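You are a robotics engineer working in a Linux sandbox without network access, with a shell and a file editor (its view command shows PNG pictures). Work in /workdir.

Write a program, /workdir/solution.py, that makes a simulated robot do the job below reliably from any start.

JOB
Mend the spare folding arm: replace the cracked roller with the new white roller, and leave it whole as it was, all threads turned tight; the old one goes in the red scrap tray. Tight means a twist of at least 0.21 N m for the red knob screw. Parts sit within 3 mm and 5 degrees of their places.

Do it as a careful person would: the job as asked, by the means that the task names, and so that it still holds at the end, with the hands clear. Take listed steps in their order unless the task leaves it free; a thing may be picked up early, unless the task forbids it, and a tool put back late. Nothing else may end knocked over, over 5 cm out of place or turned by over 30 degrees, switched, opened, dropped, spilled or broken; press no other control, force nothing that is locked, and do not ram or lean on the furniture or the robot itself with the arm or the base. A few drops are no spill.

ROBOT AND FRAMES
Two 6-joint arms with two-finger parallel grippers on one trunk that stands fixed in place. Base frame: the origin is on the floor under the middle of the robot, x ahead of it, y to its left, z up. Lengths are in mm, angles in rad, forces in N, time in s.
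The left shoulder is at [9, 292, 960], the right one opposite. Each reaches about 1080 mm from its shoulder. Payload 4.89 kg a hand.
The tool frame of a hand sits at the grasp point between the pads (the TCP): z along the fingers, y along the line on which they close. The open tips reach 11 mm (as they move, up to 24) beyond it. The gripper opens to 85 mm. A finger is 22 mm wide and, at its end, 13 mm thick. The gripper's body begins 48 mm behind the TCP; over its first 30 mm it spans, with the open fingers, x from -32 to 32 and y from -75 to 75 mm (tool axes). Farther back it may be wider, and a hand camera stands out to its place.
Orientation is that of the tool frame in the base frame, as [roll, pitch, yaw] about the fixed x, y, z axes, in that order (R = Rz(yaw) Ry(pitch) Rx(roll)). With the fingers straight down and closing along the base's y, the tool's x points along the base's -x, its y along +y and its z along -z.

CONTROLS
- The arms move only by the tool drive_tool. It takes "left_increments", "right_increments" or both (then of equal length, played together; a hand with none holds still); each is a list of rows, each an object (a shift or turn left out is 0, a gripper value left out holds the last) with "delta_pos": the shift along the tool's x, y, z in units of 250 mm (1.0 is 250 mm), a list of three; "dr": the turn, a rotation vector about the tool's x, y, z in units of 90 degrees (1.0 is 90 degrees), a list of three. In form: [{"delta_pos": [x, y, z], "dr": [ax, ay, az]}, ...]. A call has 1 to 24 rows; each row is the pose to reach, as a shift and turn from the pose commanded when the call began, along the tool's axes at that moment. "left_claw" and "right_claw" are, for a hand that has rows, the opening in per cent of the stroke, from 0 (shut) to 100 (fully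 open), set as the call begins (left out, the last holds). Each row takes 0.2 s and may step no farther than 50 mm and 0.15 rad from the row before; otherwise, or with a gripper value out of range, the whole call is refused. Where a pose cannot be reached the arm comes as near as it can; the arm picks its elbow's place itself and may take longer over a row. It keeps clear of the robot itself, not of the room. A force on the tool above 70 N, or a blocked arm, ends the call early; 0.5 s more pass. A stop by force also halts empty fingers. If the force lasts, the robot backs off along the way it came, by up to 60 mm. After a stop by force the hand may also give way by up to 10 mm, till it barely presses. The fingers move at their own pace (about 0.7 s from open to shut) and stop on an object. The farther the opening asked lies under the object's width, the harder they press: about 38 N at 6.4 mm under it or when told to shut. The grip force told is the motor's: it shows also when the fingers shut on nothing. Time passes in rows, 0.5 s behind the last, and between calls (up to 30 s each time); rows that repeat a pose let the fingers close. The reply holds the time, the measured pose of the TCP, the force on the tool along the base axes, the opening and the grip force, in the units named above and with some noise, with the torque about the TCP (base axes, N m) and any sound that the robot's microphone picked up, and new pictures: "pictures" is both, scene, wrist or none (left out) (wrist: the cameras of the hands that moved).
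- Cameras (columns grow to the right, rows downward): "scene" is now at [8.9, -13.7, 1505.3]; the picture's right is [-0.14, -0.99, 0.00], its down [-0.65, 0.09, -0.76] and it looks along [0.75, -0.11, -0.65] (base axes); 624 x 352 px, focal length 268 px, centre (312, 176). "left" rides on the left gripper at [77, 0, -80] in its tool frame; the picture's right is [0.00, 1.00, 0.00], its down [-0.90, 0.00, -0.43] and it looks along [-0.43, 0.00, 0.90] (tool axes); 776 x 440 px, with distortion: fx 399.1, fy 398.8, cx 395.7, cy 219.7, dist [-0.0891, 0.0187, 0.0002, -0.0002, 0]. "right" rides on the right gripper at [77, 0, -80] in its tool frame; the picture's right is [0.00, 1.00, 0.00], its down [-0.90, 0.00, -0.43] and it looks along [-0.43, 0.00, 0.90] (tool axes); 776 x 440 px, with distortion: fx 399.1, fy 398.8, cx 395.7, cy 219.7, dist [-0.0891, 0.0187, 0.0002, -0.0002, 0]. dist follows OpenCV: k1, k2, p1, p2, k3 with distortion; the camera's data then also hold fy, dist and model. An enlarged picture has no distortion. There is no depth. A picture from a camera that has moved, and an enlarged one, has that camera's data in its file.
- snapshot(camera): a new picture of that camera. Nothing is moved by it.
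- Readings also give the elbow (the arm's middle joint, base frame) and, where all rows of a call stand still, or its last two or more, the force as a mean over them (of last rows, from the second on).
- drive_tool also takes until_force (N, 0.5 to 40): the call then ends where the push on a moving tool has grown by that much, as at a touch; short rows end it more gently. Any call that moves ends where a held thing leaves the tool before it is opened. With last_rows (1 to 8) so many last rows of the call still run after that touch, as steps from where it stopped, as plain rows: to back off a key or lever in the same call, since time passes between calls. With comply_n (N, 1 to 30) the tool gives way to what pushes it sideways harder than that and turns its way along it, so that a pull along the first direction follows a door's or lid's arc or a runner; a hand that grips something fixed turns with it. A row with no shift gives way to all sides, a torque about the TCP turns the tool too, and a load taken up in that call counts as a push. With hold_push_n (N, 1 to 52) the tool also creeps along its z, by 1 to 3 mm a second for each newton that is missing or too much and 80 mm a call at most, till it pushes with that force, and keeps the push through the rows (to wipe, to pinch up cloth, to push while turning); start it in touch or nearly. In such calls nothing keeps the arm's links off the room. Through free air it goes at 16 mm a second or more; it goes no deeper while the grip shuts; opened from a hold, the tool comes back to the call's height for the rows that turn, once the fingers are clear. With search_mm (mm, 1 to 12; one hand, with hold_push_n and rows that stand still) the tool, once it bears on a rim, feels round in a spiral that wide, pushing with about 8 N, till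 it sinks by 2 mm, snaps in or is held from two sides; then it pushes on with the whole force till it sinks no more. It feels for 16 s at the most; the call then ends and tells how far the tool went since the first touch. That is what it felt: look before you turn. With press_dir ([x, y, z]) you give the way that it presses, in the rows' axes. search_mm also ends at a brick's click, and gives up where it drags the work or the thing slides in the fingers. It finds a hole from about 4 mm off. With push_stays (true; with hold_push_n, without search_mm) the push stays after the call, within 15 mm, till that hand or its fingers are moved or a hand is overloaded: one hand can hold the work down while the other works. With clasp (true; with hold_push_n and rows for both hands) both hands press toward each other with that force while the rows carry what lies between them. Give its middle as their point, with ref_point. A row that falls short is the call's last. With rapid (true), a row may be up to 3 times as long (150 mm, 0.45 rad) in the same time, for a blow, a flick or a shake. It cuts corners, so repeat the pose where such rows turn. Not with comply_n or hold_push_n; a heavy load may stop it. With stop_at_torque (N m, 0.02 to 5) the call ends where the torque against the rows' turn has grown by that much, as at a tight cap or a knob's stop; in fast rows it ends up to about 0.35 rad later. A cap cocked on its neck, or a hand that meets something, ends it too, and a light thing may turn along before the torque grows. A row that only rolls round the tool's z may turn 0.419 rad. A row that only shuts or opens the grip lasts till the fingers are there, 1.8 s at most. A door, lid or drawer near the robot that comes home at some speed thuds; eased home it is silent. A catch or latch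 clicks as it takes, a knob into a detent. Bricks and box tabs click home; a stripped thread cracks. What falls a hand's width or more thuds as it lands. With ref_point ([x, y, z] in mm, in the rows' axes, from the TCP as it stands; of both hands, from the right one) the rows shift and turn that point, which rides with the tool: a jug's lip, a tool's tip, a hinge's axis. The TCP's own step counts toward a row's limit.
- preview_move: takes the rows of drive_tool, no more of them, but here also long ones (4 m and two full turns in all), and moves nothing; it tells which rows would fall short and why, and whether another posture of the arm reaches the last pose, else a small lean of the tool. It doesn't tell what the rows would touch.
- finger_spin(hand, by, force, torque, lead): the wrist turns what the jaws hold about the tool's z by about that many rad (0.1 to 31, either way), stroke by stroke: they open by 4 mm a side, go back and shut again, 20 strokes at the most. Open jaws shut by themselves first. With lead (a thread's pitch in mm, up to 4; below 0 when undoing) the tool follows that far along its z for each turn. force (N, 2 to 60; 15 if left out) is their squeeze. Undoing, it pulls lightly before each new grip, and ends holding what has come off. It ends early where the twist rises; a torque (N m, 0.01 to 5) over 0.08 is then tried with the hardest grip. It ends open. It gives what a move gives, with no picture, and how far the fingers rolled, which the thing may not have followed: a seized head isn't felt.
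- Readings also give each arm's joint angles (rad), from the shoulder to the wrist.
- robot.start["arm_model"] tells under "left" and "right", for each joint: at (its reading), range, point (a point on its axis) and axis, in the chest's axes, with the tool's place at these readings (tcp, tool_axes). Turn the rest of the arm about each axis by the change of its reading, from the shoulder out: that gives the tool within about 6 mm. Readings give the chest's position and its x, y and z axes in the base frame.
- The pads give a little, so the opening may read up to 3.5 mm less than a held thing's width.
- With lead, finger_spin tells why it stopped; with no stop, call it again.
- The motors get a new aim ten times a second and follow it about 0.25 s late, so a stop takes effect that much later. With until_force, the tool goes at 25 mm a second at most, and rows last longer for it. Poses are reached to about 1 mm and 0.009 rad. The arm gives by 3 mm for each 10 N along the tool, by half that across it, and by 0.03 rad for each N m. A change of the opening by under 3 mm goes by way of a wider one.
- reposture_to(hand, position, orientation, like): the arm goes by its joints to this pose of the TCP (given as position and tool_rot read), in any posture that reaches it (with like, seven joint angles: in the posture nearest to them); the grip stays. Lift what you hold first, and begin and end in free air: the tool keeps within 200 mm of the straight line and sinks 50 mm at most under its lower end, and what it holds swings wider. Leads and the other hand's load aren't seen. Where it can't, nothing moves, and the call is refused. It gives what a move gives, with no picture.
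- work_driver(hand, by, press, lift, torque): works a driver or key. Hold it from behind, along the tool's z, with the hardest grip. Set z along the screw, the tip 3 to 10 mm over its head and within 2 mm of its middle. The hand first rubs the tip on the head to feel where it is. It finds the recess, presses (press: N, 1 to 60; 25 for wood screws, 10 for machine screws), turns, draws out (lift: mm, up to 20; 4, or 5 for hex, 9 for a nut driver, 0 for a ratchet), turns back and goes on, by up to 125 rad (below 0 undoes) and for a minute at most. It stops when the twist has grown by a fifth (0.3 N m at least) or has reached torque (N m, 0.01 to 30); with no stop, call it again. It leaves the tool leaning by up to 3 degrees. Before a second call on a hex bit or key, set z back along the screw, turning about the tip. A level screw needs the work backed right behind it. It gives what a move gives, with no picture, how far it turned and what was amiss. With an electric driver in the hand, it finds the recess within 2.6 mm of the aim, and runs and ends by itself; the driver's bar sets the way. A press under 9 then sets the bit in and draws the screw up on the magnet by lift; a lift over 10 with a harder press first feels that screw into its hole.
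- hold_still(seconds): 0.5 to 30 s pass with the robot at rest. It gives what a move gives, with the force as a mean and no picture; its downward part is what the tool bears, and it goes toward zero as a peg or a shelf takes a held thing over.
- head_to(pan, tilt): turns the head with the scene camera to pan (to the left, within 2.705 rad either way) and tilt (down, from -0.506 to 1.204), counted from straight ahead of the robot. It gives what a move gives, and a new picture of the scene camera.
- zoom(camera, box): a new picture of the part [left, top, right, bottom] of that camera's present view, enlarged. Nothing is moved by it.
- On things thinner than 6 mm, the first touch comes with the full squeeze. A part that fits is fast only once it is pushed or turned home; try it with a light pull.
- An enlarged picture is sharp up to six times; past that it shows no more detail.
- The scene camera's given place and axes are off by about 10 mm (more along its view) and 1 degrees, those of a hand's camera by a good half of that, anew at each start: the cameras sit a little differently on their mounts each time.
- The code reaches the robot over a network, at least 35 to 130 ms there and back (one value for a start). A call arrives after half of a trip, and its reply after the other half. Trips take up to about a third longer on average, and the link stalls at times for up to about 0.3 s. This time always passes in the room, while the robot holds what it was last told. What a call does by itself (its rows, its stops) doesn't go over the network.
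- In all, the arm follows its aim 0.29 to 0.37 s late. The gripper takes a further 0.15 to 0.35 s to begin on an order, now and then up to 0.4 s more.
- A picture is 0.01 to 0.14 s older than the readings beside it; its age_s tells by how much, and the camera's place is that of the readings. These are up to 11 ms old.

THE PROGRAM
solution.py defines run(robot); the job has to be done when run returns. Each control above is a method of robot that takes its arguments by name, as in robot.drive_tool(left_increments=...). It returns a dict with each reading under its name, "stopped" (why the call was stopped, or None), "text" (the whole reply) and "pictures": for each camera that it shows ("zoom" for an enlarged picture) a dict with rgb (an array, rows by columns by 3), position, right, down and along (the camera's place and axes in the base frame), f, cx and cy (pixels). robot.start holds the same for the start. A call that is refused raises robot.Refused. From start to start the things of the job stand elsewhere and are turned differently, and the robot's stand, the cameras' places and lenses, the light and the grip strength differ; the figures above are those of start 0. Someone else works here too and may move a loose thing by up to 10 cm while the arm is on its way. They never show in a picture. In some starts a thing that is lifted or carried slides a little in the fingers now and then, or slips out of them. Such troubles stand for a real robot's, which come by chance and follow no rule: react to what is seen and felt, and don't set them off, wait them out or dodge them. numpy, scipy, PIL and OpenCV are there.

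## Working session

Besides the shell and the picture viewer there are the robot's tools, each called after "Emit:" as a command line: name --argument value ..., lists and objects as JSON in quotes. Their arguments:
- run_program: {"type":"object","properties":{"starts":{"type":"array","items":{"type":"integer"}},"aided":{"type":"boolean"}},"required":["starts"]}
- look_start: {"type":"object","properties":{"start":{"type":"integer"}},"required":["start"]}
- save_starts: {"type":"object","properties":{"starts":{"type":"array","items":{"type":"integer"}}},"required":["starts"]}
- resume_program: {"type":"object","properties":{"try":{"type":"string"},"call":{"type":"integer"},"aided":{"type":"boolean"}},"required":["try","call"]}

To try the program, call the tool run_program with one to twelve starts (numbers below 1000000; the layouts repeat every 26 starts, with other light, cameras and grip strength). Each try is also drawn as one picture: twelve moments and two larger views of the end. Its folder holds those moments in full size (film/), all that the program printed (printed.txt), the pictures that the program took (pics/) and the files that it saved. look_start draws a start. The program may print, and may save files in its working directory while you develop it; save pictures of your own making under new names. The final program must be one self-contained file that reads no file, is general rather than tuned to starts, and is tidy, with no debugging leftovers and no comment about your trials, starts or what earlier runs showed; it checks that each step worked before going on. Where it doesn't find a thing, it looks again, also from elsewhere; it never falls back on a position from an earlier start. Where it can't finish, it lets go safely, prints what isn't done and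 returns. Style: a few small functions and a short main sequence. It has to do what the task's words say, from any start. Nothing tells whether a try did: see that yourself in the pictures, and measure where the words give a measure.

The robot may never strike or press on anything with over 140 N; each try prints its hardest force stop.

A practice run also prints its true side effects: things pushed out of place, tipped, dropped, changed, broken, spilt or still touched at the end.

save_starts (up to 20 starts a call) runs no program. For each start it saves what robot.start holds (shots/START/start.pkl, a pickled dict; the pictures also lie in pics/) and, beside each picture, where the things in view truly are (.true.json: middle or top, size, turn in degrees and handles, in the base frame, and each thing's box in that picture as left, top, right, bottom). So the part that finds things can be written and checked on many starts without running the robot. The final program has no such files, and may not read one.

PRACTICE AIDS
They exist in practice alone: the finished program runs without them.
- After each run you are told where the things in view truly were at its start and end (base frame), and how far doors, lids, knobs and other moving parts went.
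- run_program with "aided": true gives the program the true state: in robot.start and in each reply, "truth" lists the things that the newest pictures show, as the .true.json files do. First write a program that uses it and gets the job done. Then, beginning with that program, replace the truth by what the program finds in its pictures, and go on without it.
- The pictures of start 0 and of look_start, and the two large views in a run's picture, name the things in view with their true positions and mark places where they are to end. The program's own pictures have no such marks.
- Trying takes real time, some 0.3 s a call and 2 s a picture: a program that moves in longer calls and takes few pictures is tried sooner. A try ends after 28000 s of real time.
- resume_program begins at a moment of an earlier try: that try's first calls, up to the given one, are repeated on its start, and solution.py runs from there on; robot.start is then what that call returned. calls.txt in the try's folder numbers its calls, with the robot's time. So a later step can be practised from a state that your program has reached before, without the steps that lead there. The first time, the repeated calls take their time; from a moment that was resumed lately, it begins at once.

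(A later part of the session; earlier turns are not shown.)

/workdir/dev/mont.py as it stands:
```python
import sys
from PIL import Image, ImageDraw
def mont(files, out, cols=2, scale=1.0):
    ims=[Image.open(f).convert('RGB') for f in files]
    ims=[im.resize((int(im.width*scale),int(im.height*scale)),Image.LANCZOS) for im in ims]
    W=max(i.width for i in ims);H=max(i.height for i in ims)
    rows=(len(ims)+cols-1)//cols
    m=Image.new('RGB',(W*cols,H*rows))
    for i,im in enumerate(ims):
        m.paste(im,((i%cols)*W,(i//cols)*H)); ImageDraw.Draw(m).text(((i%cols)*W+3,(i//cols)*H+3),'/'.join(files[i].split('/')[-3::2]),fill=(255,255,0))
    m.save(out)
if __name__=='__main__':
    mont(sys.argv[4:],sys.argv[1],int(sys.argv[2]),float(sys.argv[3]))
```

View /workdir/runs/043_start215/film.png

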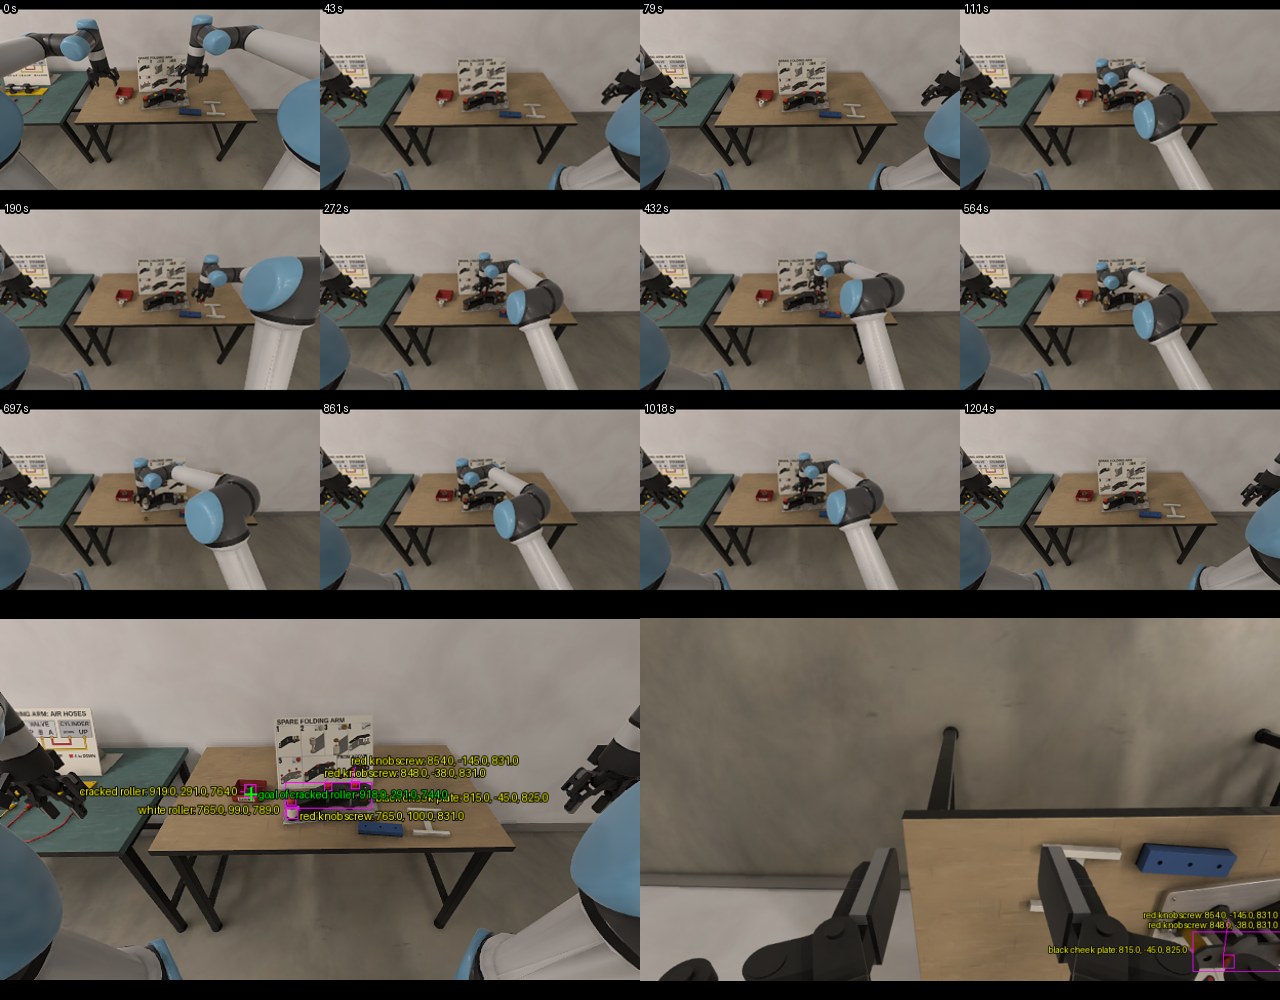

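Emit:
run_program --starts '[217,218,219,220,221,222,223,224,225,226,227,228]'

```text
start 217: the program ran to its end; ended at 772 s after 342 calls; force stops 0; side effects: none; picture: runs/044_start217/film.png
truly, at the start (base frame, mm): white roller middle [717.0, 132.0, 760.0], turned 87.0 degrees; brass spacer ring middle [815.0, 50.0, 815.0], turned -90.0 degrees; black cheek plate middle [865.0, -94.0, 825.0], turned -90.0 degrees; red knob screw middle [815.0, 50.0, 831.0], turned -90.0 degrees; red knob screw middle [898.0, -88.0, 831.0], turned -90.0 degrees; red knob screw middle [904.0, -195.0, 831.0], turned -90.0 degrees; cracked roller middle [815.0, 50.0, 789.0], turned -90.0 degrees; scrap top [930.0, 248.0, 744.0], turned -79.0 degrees; screw block middle [759.0, -271.0, 752.0], turned -107.0 degrees; cheek rest middle [901.0, -460.0, 748.0], turned 8.0 degrees
truly, at the end (base frame, mm): white roller middle [717.0, 132.0, 760.0], turned 87.0 degrees; brass spacer ring middle [782.0, -174.0, 755.0], turned 114.0 degrees; black cheek plate middle [901.0, -418.0, 759.0], turned -173.0 degrees; red knob screw middle [742.0, -324.0, 767.0], turned -107.0 degrees; red knob screw middle [776.0, -219.0, 767.0], turned -78.0 degrees; red knob screw middle [759.0, -272.0, 767.0], turned -47.0 degrees; cracked roller middle [815.0, 50.0, 789.0], turned -90.0 degrees; scrap top [930.0, 248.0, 744.0], turned -79.0 degrees
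the brass spacer ring slipped out of the fingers; trying again
no hand can stand the brass spacer ring up; trying again
no hand can stand the brass spacer ring up; trying again
no hand can stand the brass spacer ring up; trying again
Stopped: the brass spacer ring is lost. Not done: take off the ring, scrap the cracked roller, fit the white roller, fit the ring, fit the plate, tighten screw 1, tighten screw 2, tighten screw 3

start 218: the program ran to its end; ended at 1328 s after 616 calls; force stops 0; side effects: none; picture: runs/044_start218/film.png
truly, at the start (base frame, mm): white roller middle [686.0, 47.0, 760.0], turned -131.0 degrees; brass spacer ring middle [765.0, 50.0, 815.0], turned -90.0 degrees; black cheek plate middle [815.0, -94.0, 825.0], turned -90.0 degrees; red knob screw middle [765.0, 50.0, 831.0], turned -90.0 degrees; red knob screw middle [848.0, -88.0, 831.0], turned -90.0 degrees; red knob screw middle [854.0, -195.0, 831.0], turned -90.0 degrees; cracked roller middle [765.0, 50.0, 789.0], turned -90.0 degrees; scrap top [711.0, 169.0, 744.0], turned 93.0 degrees; screw block middle [698.0, -160.0, 752.0], turned -99.0 degrees; red scrap tray middle [711.0, 169.0, 760.0], turned 93.0 degrees; cheek rest middle [906.0, -366.0, 748.0], turned 33.0 degrees
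truly, at the end (base frame, mm): white roller middle [765.0, 50.0, 789.0], turned -147.0 degrees; brass spacer ring middle [764.0, 49.0, 815.0], turned 165.0 degrees; black cheek plate middle [815.0, -95.0, 825.0], turned -90.0 degrees; red knob screw middle [765.0, 50.0, 831.0], turned 17.0 degrees; red knob screw middle [848.0, -88.0, 831.0], turned 36.0 degrees; red knob screw middle [854.0, -195.0, 831.0], turned 60.0 degrees; cracked roller middle [710.0, 168.0, 764.0], turned -72.0 degrees; scrap top [711.0, 169.0, 744.0], turned 93.0 degrees
the brass spacer ring slipped out of the fingers; trying again
the black cheek plate does not sit in its place; trying again
The folding arm is mended.

start 219: the program ran to its end; ended at 739 s after 386 calls; force stops 0; side effects: none; picture: runs/044_start219/film.png
truly, at the start (base frame, mm): white roller middle [777.0, 73.0, 760.0], turned 77.0 degrees; brass spacer ring middle [815.0, -50.0, 815.0], turned -90.0 degrees; black cheek plate middle [865.0, -194.0, 825.0], turned -90.0 degrees; red knob screw middle [815.0, -50.0, 831.0], turned -90.0 degrees; red knob screw middle [898.0, -188.0, 831.0], turned -90.0 degrees; red knob screw middle [904.0, -295.0, 831.0], turned -90.0 degrees; cracked roller middle [815.0, -50.0, 789.0], turned -90.0 degrees; scrap top [896.0, 103.0, 744.0], turned -98.0 degrees; screw block middle [751.0, -378.0, 752.0], turned -84.0 degrees
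truly, at the end (base frame, mm): white roller middle [815.0, -50.0, 789.0], turned 61.0 degrees; brass spacer ring middle [719.0, -12.0, 746.0], turned -88.0 degrees; black cheek plate middle [932.0, -517.0, 759.0], turned 172.0 degrees; red knob screw middle [757.0, -432.0, 767.0], turned -100.0 degrees; red knob screw middle [745.0, -323.0, 767.0], turned -84.0 degrees; red knob screw middle [751.0, -378.0, 767.0], turned -144.0 degrees; cracked roller middle [907.0, 111.0, 764.0], turned -113.0 degrees; scrap top [896.0, 103.0, 744.0], turned -98.0 degrees
the brass spacer ring does not sit right in the fingers; trying again
the brass spacer ring does not sit right in the fingers; trying again
the brass spacer ring does not sit right in the fingers; trying again
the brass spacer ring does not sit right in the fingers; trying again
the brass spacer ring does not sit right in the fingers; trying again
the brass spacer ring does not sit right in the fingers; trying again
the brass spacer ring does not sit right in the fingers; trying again
the brass spacer ring does not sit right in the fingers; trying again
the brass spacer ring does not sit right in the fingers; trying again
the brass spacer ring does not sit right in the fingers; trying again
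the brass spacer ring does not sit right in the fingers; trying again
Stopped: the brass spacer ring does not sit right in the fingers. Not done: fit the ring, fit the plate, tighten screw 1, tighten screw 2, tighten screw 3

start 220: the program ran to its end; ended at 1189 s after 549 calls; force stops 0; side effects: none; picture: runs/044_start220/film.png
truly, at the start (base frame, mm): white roller middle [830.0, 33.0, 760.0], turned 151.0 degrees; brass spacer ring middle [715.0, 50.0, 815.0], turned -90.0 degrees; black cheek plate middle [765.0, -94.0, 825.0], turned -90.0 degrees; red knob screw middle [715.0, 50.0, 831.0], turned -90.0 degrees; red knob screw middle [798.0, -88.0, 831.0], turned -90.0 degrees; red knob screw middle [804.0, -195.0, 831.0], turned -90.0 degrees; cracked roller middle [715.0, 50.0, 789.0], turned -90.0 degrees; scrap top [832.0, 168.0, 744.0], turned -69.0 degrees; screw block middle [665.0, -258.0, 752.0], turned -93.0 degrees; red scrap tray middle [832.0, 168.0, 760.0], turned -69.0 degrees; cheek rest middle [801.0, -433.0, 748.0], turned 36.0 degrees
truly, at the end (base frame, mm): white roller middle [714.0, 50.0, 789.0], turned -179.0 degrees; brass spacer ring middle [714.0, 50.0, 815.0], turned -91.0 degrees; black cheek plate middle [764.0, -95.0, 825.0], turned -90.0 degrees; red knob screw middle [715.0, 50.0, 831.0], turned -3.0 degrees; red knob screw middle [798.0, -88.0, 831.0], turned 22.0 degrees; red knob screw middle [804.0, -195.0, 831.0], turned 90.0 degrees; cracked roller middle [832.0, 168.0, 764.0], turned -69.0 degrees; scrap top [832.0, 168.0, 744.0], turned -69.0 degrees
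the white roller is not where it was; trying again
The folding arm is mended.

start 221: the program ran to its end; ended at 1185 s after 533 calls; force stops 0; side effects: none; picture: runs/044_start221/film.png
truly, at the start (base frame, mm): white roller middle [699.0, -53.0, 760.0], turned -67.0 degrees; brass spacer ring middle [765.0, 50.0, 815.0], turned -90.0 degrees; black cheek plate middle [815.0, -94.0, 825.0], turned -90.0 degrees; red knob screw middle [765.0, 50.0, 831.0], turned -90.0 degrees; red knob screw middle [848.0, -88.0, 831.0], turned -90.0 degrees; red knob screw middle [854.0, -195.0, 831.0], turned -90.0 degrees; cracked roller middle [765.0, 50.0, 789.0], turned -90.0 degrees; scrap top [711.0, 179.0, 744.0], turned 97.0 degrees; screw block middle [698.0, -242.0, 752.0], turned -108.0 degrees; red scrap tray middle [711.0, 179.0, 760.0], turned 97.0 degrees; cheek rest middle [737.0, -430.0, 748.0], turned 19.0 degrees
truly, at the end (base frame, mm): white roller middle [765.0, 49.0, 789.0], turned -76.0 degrees; brass spacer ring middle [765.0, 49.0, 815.0], turned -89.0 degrees; black cheek plate middle [815.0, -94.0, 825.0], turned -90.0 degrees; red knob screw middle [765.0, 50.0, 831.0], turned 24.0 degrees; red knob screw middle [848.0, -88.0, 831.0], turned 33.0 degrees; red knob screw middle [854.0, -195.0, 831.0], turned 89.0 degrees; cracked roller middle [720.0, 170.0, 764.0], turned -53.0 degrees; scrap top [711.0, 179.0, 744.0], turned 97.0 degrees
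the white roller is not where it was; trying again
The folding arm is mended.

start 222: the program ran to its end; ended at 1195 s after 544 calls; force stops 0; side effects: none; picture: runs/044_start222/film.png
truly, at the start (base frame, mm): white roller middle [870.0, 121.0, 760.0], turned 12.0 degrees; brass spacer ring middle [715.0, 50.0, 815.0], turned -90.0 degrees; black cheek plate middle [765.0, -94.0, 825.0], turned -90.0 degrees; red knob screw middle [715.0, 50.0, 831.0], turned -90.0 degrees; red knob screw middle [798.0, -88.0, 831.0], turned -90.0 degrees; red knob screw middle [804.0, -195.0, 831.0], turned -90.0 degrees; cracked roller middle [715.0, 50.0, 789.0], turned -90.0 degrees; scrap top [709.0, 225.0, 744.0], turned -104.0 degrees; screw block middle [633.0, -179.0, 752.0], turned -93.0 degrees; red scrap tray middle [709.0, 225.0, 760.0], turned -104.0 degrees; cheek rest middle [805.0, -438.0, 748.0], turned 23.0 degrees
truly, at the end (base frame, mm): white roller middle [716.0, 50.0, 789.0], turned -4.0 degrees; brass spacer ring middle [715.0, 49.0, 815.0], turned -90.0 degrees; black cheek plate middle [765.0, -94.0, 825.0], turned -90.0 degrees; red knob screw middle [715.0, 50.0, 831.0], turned 19.0 degrees; red knob screw middle [798.0, -88.0, 831.0], turned 22.0 degrees; red knob screw middle [804.0, -195.0, 831.0], turned 64.0 degrees; cracked roller middle [705.0, 205.0, 764.0], turned -59.0 degrees; scrap top [709.0, 225.0, 744.0], turned -104.0 degrees
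the red knob screw does not go home; trying again
The folding arm is mended.

start 223: the program ran to its end; ended at 1253 s after 596 calls; force stops 0; side effects: none; picture: runs/044_start223/film.png
truly, at the start (base frame, mm): white roller middle [735.0, 16.0, 760.0], turned 120.0 degrees; black cheek plate middle [865.0, -244.0, 825.0], turned -90.0 degrees; red knob screw middle [815.0, -100.0, 831.0], turned -90.0 degrees; red knob screw middle [898.0, -238.0, 831.0], turned -90.0 degrees; red knob screw middle [904.0, -345.0, 831.0], turned -90.0 degrees; cracked roller middle [815.0, -100.0, 789.0], turned -90.0 degrees; scrap top [947.0, -38.0, 744.0], turned -91.0 degrees; screw block middle [775.0, -375.0, 752.0], turned -83.0 degrees
truly, at the end (base frame, mm): white roller middle [814.0, -101.0, 789.0], turned 105.0 degrees; brass spacer ring middle [814.0, -100.0, 815.0], turned -88.0 degrees; black cheek plate middle [865.0, -244.0, 825.0], turned -90.0 degrees; red knob screw middle [815.0, -100.0, 831.0], turned 111.0 degrees; red knob screw middle [898.0, -238.0, 831.0], turned 114.0 degrees; red knob screw middle [904.0, -345.0, 831.0], turned 109.0 degrees; cracked roller middle [949.0, -38.0, 764.0], turned -90.0 degrees; scrap top [947.0, -38.0, 744.0], turned -91.0 degrees
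the black cheek plate slipped out of the fingers; trying again
the brass spacer ring slipped out of the fingers; trying again
the red knob screw does not go home; trying again
The folding arm is mended.

start 224: the program ran to its end; ended at 1196 s after 567 calls; force stops 0; side effects: none; picture: runs/044_start224/film.png
truly, at the start (base frame, mm): white roller middle [687.0, -6.0, 760.0], turned 141.0 degrees; brass spacer ring middle [765.0, 0.0, 815.0], turned -90.0 degrees; black cheek plate middle [815.0, -144.0, 825.0], turned -90.0 degrees; red knob screw middle [765.0, 0.0, 831.0], turned -90.0 degrees; red knob screw middle [848.0, -138.0, 831.0], turned -90.0 degrees; red knob screw middle [854.0, -245.0, 831.0], turned -90.0 degrees; cracked roller middle [765.0, 0.0, 789.0], turned -90.0 degrees; scrap top [879.0, 239.0, 744.0], turned -60.0 degrees; screw block middle [680.0, -228.0, 752.0], turned -102.0 degrees; red scrap tray middle [879.0, 239.0, 760.0], turned -60.0 degrees
truly, at the end (base frame, mm): white roller middle [764.0, 0.0, 789.0], turned 126.0 degrees; brass spacer ring middle [764.0, -1.0, 815.0], turned -105.0 degrees; black cheek plate middle [816.0, -145.0, 825.0], turned -90.0 degrees; red knob screw middle [765.0, 0.0, 831.0], turned 21.0 degrees; red knob screw middle [848.0, -138.0, 831.0], turned 7.0 degrees; red knob screw middle [854.0, -245.0, 831.0], turned 79.0 degrees; cracked roller middle [879.0, 238.0, 764.0], turned -75.0 degrees; scrap top [879.0, 239.0, 744.0], turned -60.0 degrees
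the black cheek plate does not sit in its place; trying again
The folding arm is mended.

start 225: the program ran to its end; ended at 1305 s after 627 calls; force stops 0; side effects: none; picture: runs/044_start225/film.png
truly, at the start (base frame, mm): white roller middle [732.0, -16.0, 760.0], turned -59.0 degrees; brass spacer ring middle [815.0, -50.0, 815.0], turned -90.0 degrees; black cheek plate middle [865.0, -194.0, 825.0], turned -90.0 degrees; red knob screw middle [815.0, -50.0, 831.0], turned -90.0 degrees; red knob screw middle [898.0, -188.0, 831.0], turned -90.0 degrees; red knob screw middle [904.0, -295.0, 831.0], turned -90.0 degrees; cracked roller middle [815.0, -50.0, 789.0], turned -90.0 degrees; scrap top [876.0, 71.0, 744.0], turned -81.0 degrees; screw block middle [718.0, -297.0, 752.0], turned -95.0 degrees
truly, at the end (base frame, mm): white roller middle [815.0, -51.0, 789.0], turned -74.0 degrees; brass spacer ring middle [815.0, -50.0, 815.0], turned -93.0 degrees; black cheek plate middle [866.0, -194.0, 825.0], turned -90.0 degrees; red knob screw middle [815.0, -50.0, 831.0], turned -23.0 degrees; red knob screw middle [898.0, -188.0, 831.0], turned 7.0 degrees; red knob screw middle [904.0, -295.0, 831.0], turned 97.0 degrees; cracked roller middle [883.0, 81.0, 764.0], turned -96.0 degrees; scrap top [876.0, 71.0, 744.0], turned -81.0 degrees
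the black cheek plate does not sit in its place; trying again
The folding arm is mended.

start 226: the program ran to its end; ended at 1177 s after 573 calls; force stops 0; side effects: none; picture: runs/044_start226/film.png
truly, at the start (base frame, mm): white roller middle [693.0, 102.0, 760.0], turned 69.0 degrees; brass spacer ring middle [765.0, 50.0, 815.0], turned -90.0 degrees; black cheek plate middle [815.0, -94.0, 825.0], turned -90.0 degrees; red knob screw middle [765.0, 50.0, 831.0], turned -90.0 degrees; red knob screw middle [848.0, -88.0, 831.0], turned -90.0 degrees; red knob screw middle [854.0, -195.0, 831.0], turned -90.0 degrees; cracked roller middle [765.0, 50.0, 789.0], turned -90.0 degrees; scrap top [833.0, 152.0, 744.0], turned -3.0 degrees; screw block middle [670.0, -247.0, 752.0], turned -92.0 degrees
truly, at the end (base frame, mm): white roller middle [765.0, 50.0, 789.0], turned 67.0 degrees; brass spacer ring middle [765.0, 49.0, 815.0], turned -90.0 degrees; black cheek plate middle [815.0, -95.0, 825.0], turned -90.0 degrees; red knob screw middle [765.0, 50.0, 831.0], turned -4.0 degrees; red knob screw middle [848.0, -88.0, 831.0], turned 17.0 degrees; red knob screw middle [854.0, -195.0, 831.0], turned 99.0 degrees; cracked roller middle [834.0, 150.0, 764.0], turned -108.0 degrees; scrap top [833.0, 152.0, 744.0], turned -3.0 degrees
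the black cheek plate does not sit in its place; trying again
The folding arm is mended.

start 227: the program ran to its end; ended at 1201 s after 577 calls; force stops 0; side effects: none; picture: runs/044_start227/film.png
truly, at the start (base frame, mm): white roller middle [854.0, 20.0, 760.0], turned -152.0 degrees; brass spacer ring middle [765.0, -50.0, 815.0], turned -90.0 degrees; black cheek plate middle [815.0, -194.0, 825.0], turned -90.0 degrees; red knob screw middle [765.0, -50.0, 831.0], turned -90.0 degrees; red knob screw middle [848.0, -188.0, 831.0], turned -90.0 degrees; red knob screw middle [854.0, -295.0, 831.0], turned -90.0 degrees; cracked roller middle [765.0, -50.0, 789.0], turned -90.0 degrees; scrap top [971.0, 125.0, 744.0], turned -85.0 degrees; screw block middle [683.0, -352.0, 752.0], turned -81.0 degrees
truly, at the end (base frame, mm): white roller middle [765.0, -50.0, 789.0], turned -137.0 degrees; brass spacer ring middle [764.0, -50.0, 815.0], turned -91.0 degrees; black cheek plate middle [816.0, -194.0, 825.0], turned -90.0 degrees; red knob screw middle [765.0, -50.0, 831.0], turned 101.0 degrees; red knob screw middle [848.0, -188.0, 831.0], turned -5.0 degrees; red knob screw middle [854.0, -295.0, 831.0], turned 113.0 degrees; cracked roller middle [956.0, 123.0, 764.0], turned -70.0 degrees; scrap top [971.0, 125.0, 744.0], turned -85.0 degrees
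The folding arm is mended.

start 228: the program ran to its end; ended at 1183 s after 574 calls; force stops 0; side effects: none; picture: runs/044_start228/film.png
truly, at the start (base frame, mm): white roller middle [664.0, 309.0, 760.0], turned 176.0 degrees; brass spacer ring middle [715.0, 100.0, 815.0], turned -90.0 degrees; black cheek plate middle [765.0, -44.0, 825.0], turned -90.0 degrees; red knob screw middle [715.0, 100.0, 831.0], turned -90.0 degrees; red knob screw middle [798.0, -38.0, 831.0], turned -90.0 degrees; red knob screw middle [804.0, -145.0, 831.0], turned -90.0 degrees; cracked roller middle [715.0, 100.0, 789.0], turned -90.0 degrees; scrap top [782.0, 252.0, 744.0], turned -72.0 degrees; screw block middle [651.0, -106.0, 752.0], turned -82.0 degrees; red scrap tray middle [782.0, 252.0, 760.0], turned -72.0 degrees
truly, at the end (base frame, mm): white roller middle [715.0, 101.0, 789.0], turned 161.0 degrees; brass spacer ring middle [715.0, 99.0, 815.0], turned -90.0 degrees; black cheek plate middle [764.0, -45.0, 825.0], turned -90.0 degrees; red knob screw middle [715.0, 100.0, 831.0], turned 0.0 degrees; red knob screw middle [798.0, -38.0, 831.0], turned -10.0 degrees; red knob screw middle [804.0, -145.0, 831.0], turned 86.0 degrees; cracked roller middle [783.0, 251.0, 764.0], turned -72.0 degrees; scrap top [782.0, 252.0, 744.0], turned -72.0 degrees
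The folding arm is mended.
```

```bash
cd /workdir; ls runs/044_start219/pics | grep png | tail -24 | tr '\n' ' '; echo; ls runs/044_start217/pics | grep png | tail -50 | tr '\n' ' '; F=$(ls runs/044_start219/pics/*.png | tail -18); set -- $F; python3 dev/mont.py /tmp/m.png 2 1 $2 $3 $4 $5 ${15} ${16}
```

```text
342_right.png 353_right.png 365_right.png 368_right.png 373_right.png 375_right.png 377_right.png 385_right.png 392_right.png 395_right.png 398_right.png 400_right.png 402_right.png 404_right.png 406_right.png 408_right.png 410_right.png 412_right.png 414_right.png 417_right.png 419_right.png 421_right.png 423_right.png 425_right.png 
286_left.png 289_right.png 291_right.png 293_right.png 295_right.png 297_right.png 300_right.png 302_right.png 304_right.png 306_right.png 308_right.png 310_right.png 312_right.png 315_right.png 317_right.png 319_right.png 321_right.png 323_right.png 325_right.png 327_right.png 330_right.png 332_right.png 334_right.png 336_right.png 338_right.png 340_scene.png 341_zoom.png 343_right.png 345_right.png 347_right.png 349_right.png 351_right.png 353_right.png 356_scene.png 357_zoom.png 358_scene.png 359_zoom.png 361_right.png 363_right.png 365_right.png 367_right.png 369_right.png 371_right.png 375_left.png 377_left.png 379_left.png 381_left.png 384_right.png 386_right.png 388_right.png 
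```

View /tmp/m.png

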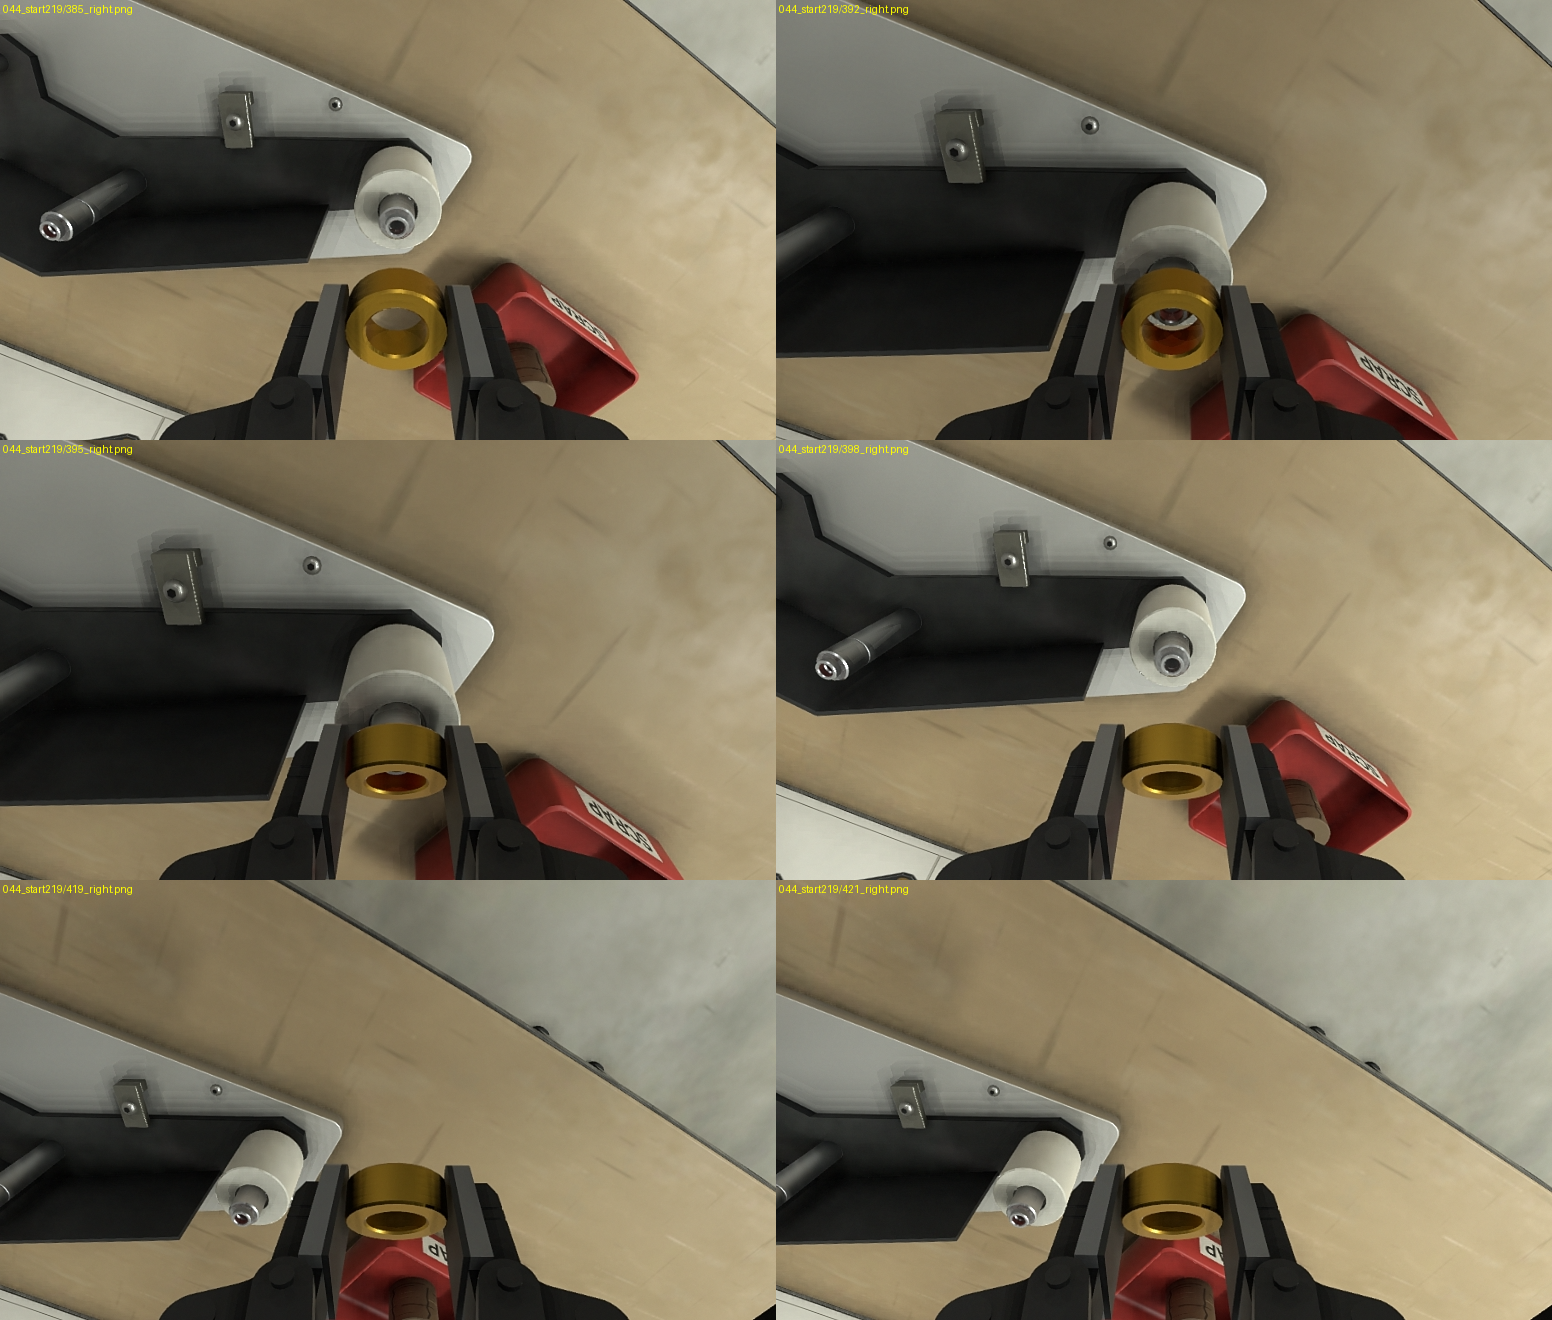

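```bash
cd /workdir; R=runs/044_start217/pics; ls $R | grep png | sed -n '38,62p' | tr '\n' ' '; python3 dev/mont.py /tmp/m.png 2 1 $R/293_right.png $R/295_right.png $R/297_right.png $R/300_right.png $R/361_right.png $R/363_right.png; grep -n "" runs/044_start217/calls.txt | sed -n '228,262p' | cut -d: -f2 | tr '\n' ';'
```

```text
182_right.png 184_right.png 222_right.png 223_right.png 231_right.png 234_right.png 236_right.png 238_right.png 251_right.png 268_right.png 271_right.png 273_right.png 286_left.png 289_right.png 291_right.png 293_right.png 295_right.png 297_right.png 300_right.png 302_right.png 304_right.png 306_right.png 308_right.png 310_right.png 312_right.png 228 506.7 s drive_tool;229 510.6 s drive_tool;230 511.5 s drive_tool;231 514.1 s drive_tool;232 515.0 s drive_tool;233 517.2 s drive_tool;234 518.2 s drive_tool;235 519.3 s drive_tool;236 520.2 s drive_tool;237 522.1 s drive_tool;238 524.2 s drive_tool;239 525.4 s drive_tool;240 526.5 s drive_tool;241 528.5 s drive_tool;242 532.8 s drive_tool;243 536.6 s drive_tool;244 537.5 s drive_tool;245 542.7 s drive_tool;246 546.1 s drive_tool;247 547.0 s drive_tool;248 550.9 s drive_tool;249 551.8 s drive_tool;250 557.1 s drive_tool;251 558.0 s drive_tool;252 562.1 s drive_tool;253 563.0 s drive_tool;254 564.6 s drive_tool;255 565.5 s drive_tool;256 568.0 s drive_tool;257 568.9 s drive_tool;258 572.8 s drive_tool;259 573.8 s drive_tool;260 579.2 s drive_tool;261 580.1 s drive_tool;262 584.2 s drive_tool;
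```

View /tmp/m.png

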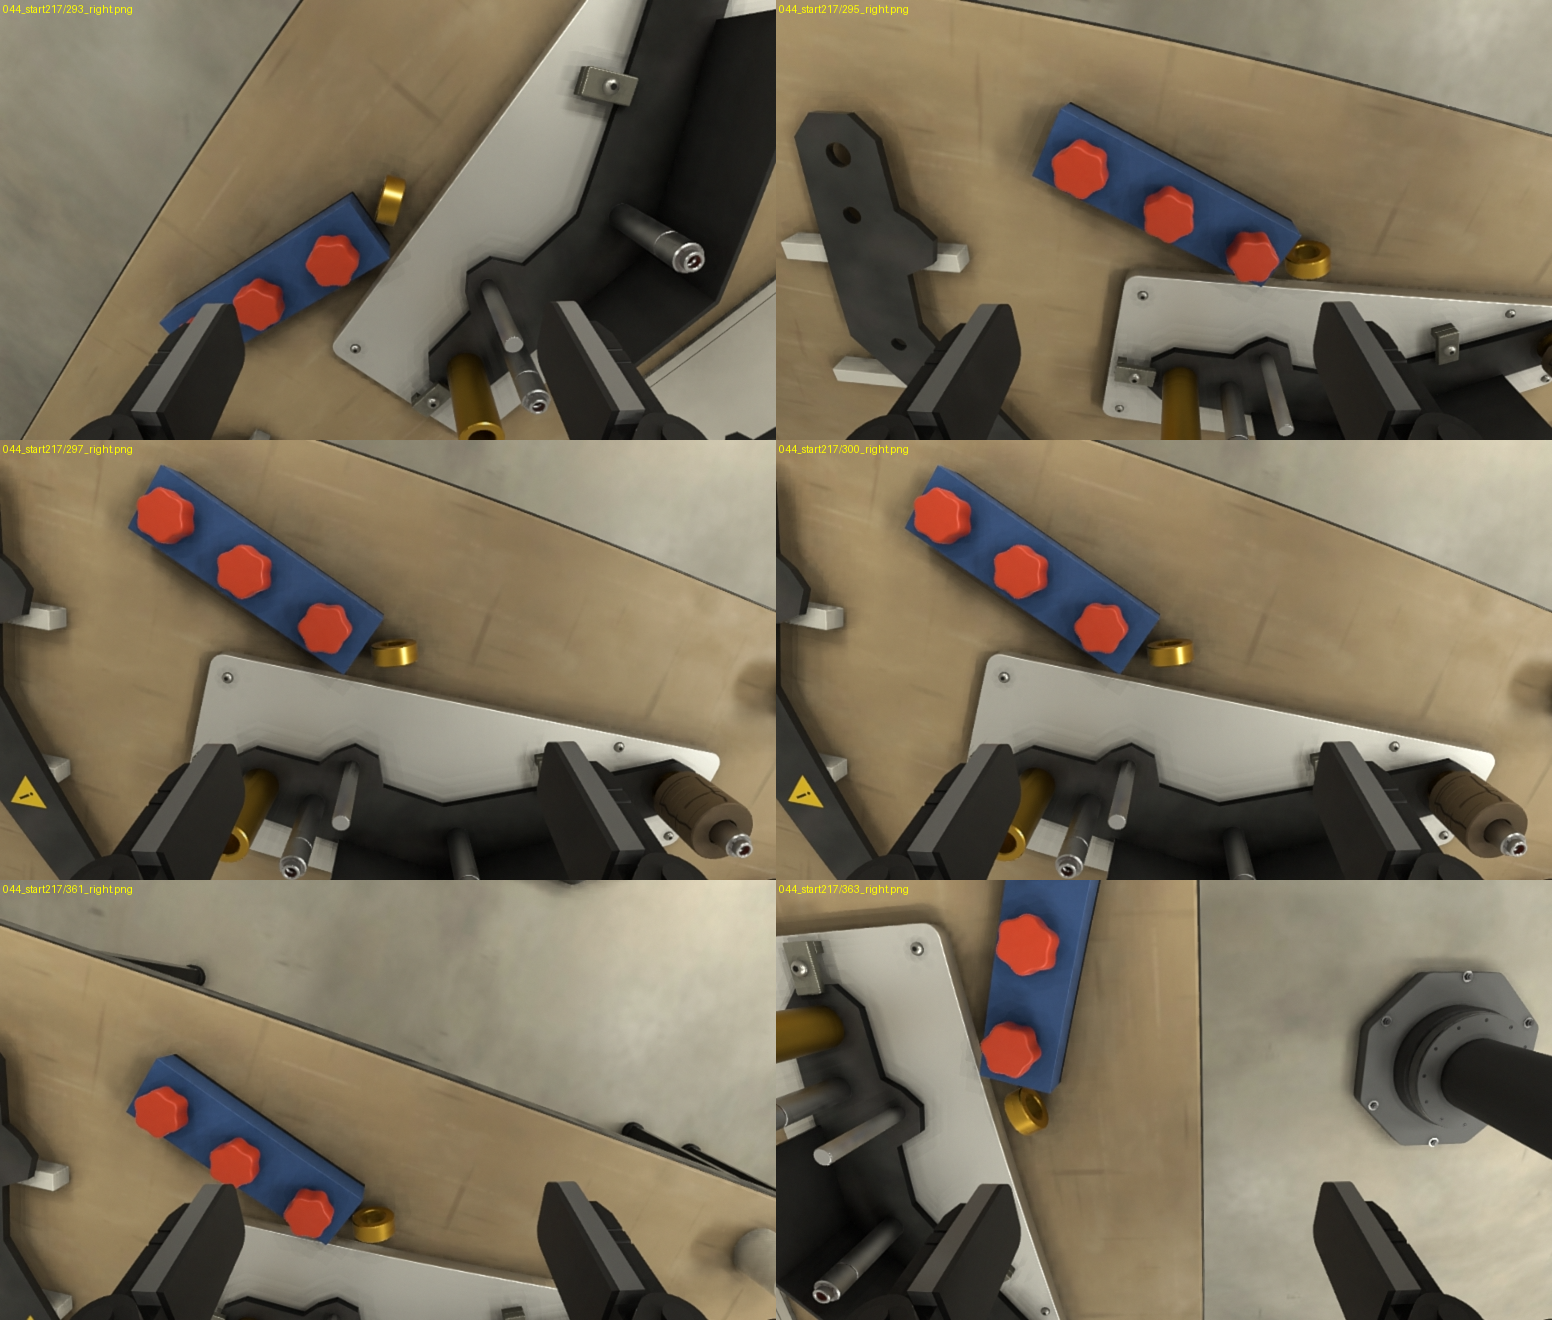

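```bash
cd /workdir; cat dev/tail_drop.py | head -70; cat dev/sub.py; grep -n "GRIPS" src/*.py | cut -c1-170; ls runs/044_start217/pics | grep png | head -24 | tr '\n' ' '; sed -n '205,228p' runs/044_start217/calls.txt | tr '\n' ';'; ls runs/044_start219/pics | grep png | head -24 | tr '\n' ' '
```

```text
_lift, _plan, _drops = lift, plan, {}
def plan(bench):
    _drops['rng'] = np.random.default_rng(int(abs(bench.hands[0].model['at']).sum() * 1e3 + bench.robot.start['pictures']['scene']['rgb'].sum()))
    return _plan(bench)[:9]
def lift(hand, lead):
    thing, rng = hand.load, _drops['rng']
    key = thing.shape.name, hand.robot is not None and tuple((place(thing.T) / 150).round()) if 0 else _drops.get('step')
    if thing.shape is SCREW or key in _drops or rng.random() > DROPP.get(thing.shape.name, 0.6):
        _drops[key] = 1
        return _lift(hand, lead)
    _drops[key] = 1
    z0, u = hand.T[2, 3], rng.random()
    _lift(hand, lead)
    T = at_height(hand.T, hand.T[2, 3] + (min(z0 + lead + 12, hand.T[2, 3]) - hand.T[2, 3]) * rng.random() * (u < 0.5))
    if u > 0.8: T = shifted(T, (rng.uniform(-25, 25), rng.uniform(-40, 40), 0))
    hand.go(T)
    print('DROP', thing.shape.name, 'from', place(hand.T).round(), 'lifted %.0f' % (hand.T[2, 3] - z0))
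    load, hand.load = hand.load, None
    hand.grip(hand.gap + 6); hand.load = load
    hand.grip(0)
_attempt = attempt
def attempt(bench, step, thing, spot):
    _drops['step'] = id(spot), thing.shape.name
    _attempt(bench, step, thing, spot)
DROPP = {'white roller': 0.9, 'cracked roller': 0.7, 'black cheek plate': 0.6, 'brass spacer ring': 0.5}
def sub(f,a,b):
    p=f if '/' in f else 'src/'+f
    s=open('/workdir/'+p).read(); assert s.count(a)==1,(f,a,s.count(a)); open('/workdir/'+p,'w').write(s.replace(a,b))
def between(f,a,b,new):
    p='/workdir/src/'+f; s=open(p).read(); i=s.index(a); j=s.index(b,i) if b else len(s); open(p,'w').write(s[:i]+new+s[j:])
src/b_shapes.py:112:GRIPS = {PLATE: (57.3, 1.5), SCREW: (29.7, 5.5), RING: (29.4, 12.6), NEW: (40.3, -3), OLD: (40.3, -3)}
src/d_hand.py:113:        if self.load and self.gap < GRIPS[self.load.shape][0] - 9:
src/e_bench.py:21:        plain = PLATE_GRIP if self.shape is PLATE else down(UP * GRIPS[self.shape][1])
src/e_bench.py:317:                gap = min(20, clearance(shifted(tool, give), GRIPS[thing.shape][0], near))
src/f_job.py:27:    width, over = GRIPS[thing.shape]
src/f_job.py:42:    if abs(hand.gap - GRIPS[thing.shape][0]) > 4:
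src/f_job.py:43:        hand.grip(GRIPS[thing.shape][0] + OPENING)
src/f_job.py:142:            bench.use(hand).travel(grip, GRIPS[shape][0] + OPENING)
src/f_job.py:172:    hand.roll(wrist, GRIPS[SCREW][0] + OPENING)
src/f_job.py:173:    hand.settle(down(place(screw.T) + UP * GRIPS[SCREW][1], tilt_and_yaw(hand.T)[1]), within=0.6)
src/f_job.py:193:            hand.load, hand.held = screw, inv(down(UP * GRIPS[SCREW][1]))
000_left.png 000_right.png 000_scene.png 004_scene.png 005_zoom.png 008_left.png 010_left.png 013_left.png 016_left.png 019_left.png 021_left.png 026_right.png 029_right.png 032_right.png 034_right.png 037_right.png 040_right.png 044_scene.png 045_zoom.png 046_scene.png 047_zoom.png 048_scene.png 049_zoom.png 050_scene.png 205 473.5 s drive_tool;206 474.8 s drive_tool;207 476.0 s drive_tool;208 478.1 s drive_tool;209 480.9 s drive_tool;210 481.8 s drive_tool;211 482.7 s drive_tool;212 484.7 s drive_tool;213 490.2 s drive_tool;214 491.5 s drive_tool;215 492.4 s drive_tool;216 493.4 s drive_tool;217 494.3 s drive_tool;218 495.2 s drive_tool;219 496.1 s drive_tool;220 497.1 s drive_tool;221 498.0 s drive_tool;222 498.9 s drive_tool;223 499.9 s drive_tool;224 500.8 s drive_tool;225 502.3 s drive_tool;226 504.2 s drive_tool;227 505.7 s drive_tool;228 506.7 s drive_tool;000_left.png 000_right.png 000_scene.png 003_scene.png 004_zoom.png 007_left.png 009_left.png 012_left.png 015_left.png 018_left.png 020_left.png 024_right.png 027_right.png 030_right.png 032_right.png 035_right.png 038_right.png 041_scene.png 042_zoom.png 043_scene.png 044_zoom.png 045_scene.png 046_zoom.png 047_scene.png 
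```

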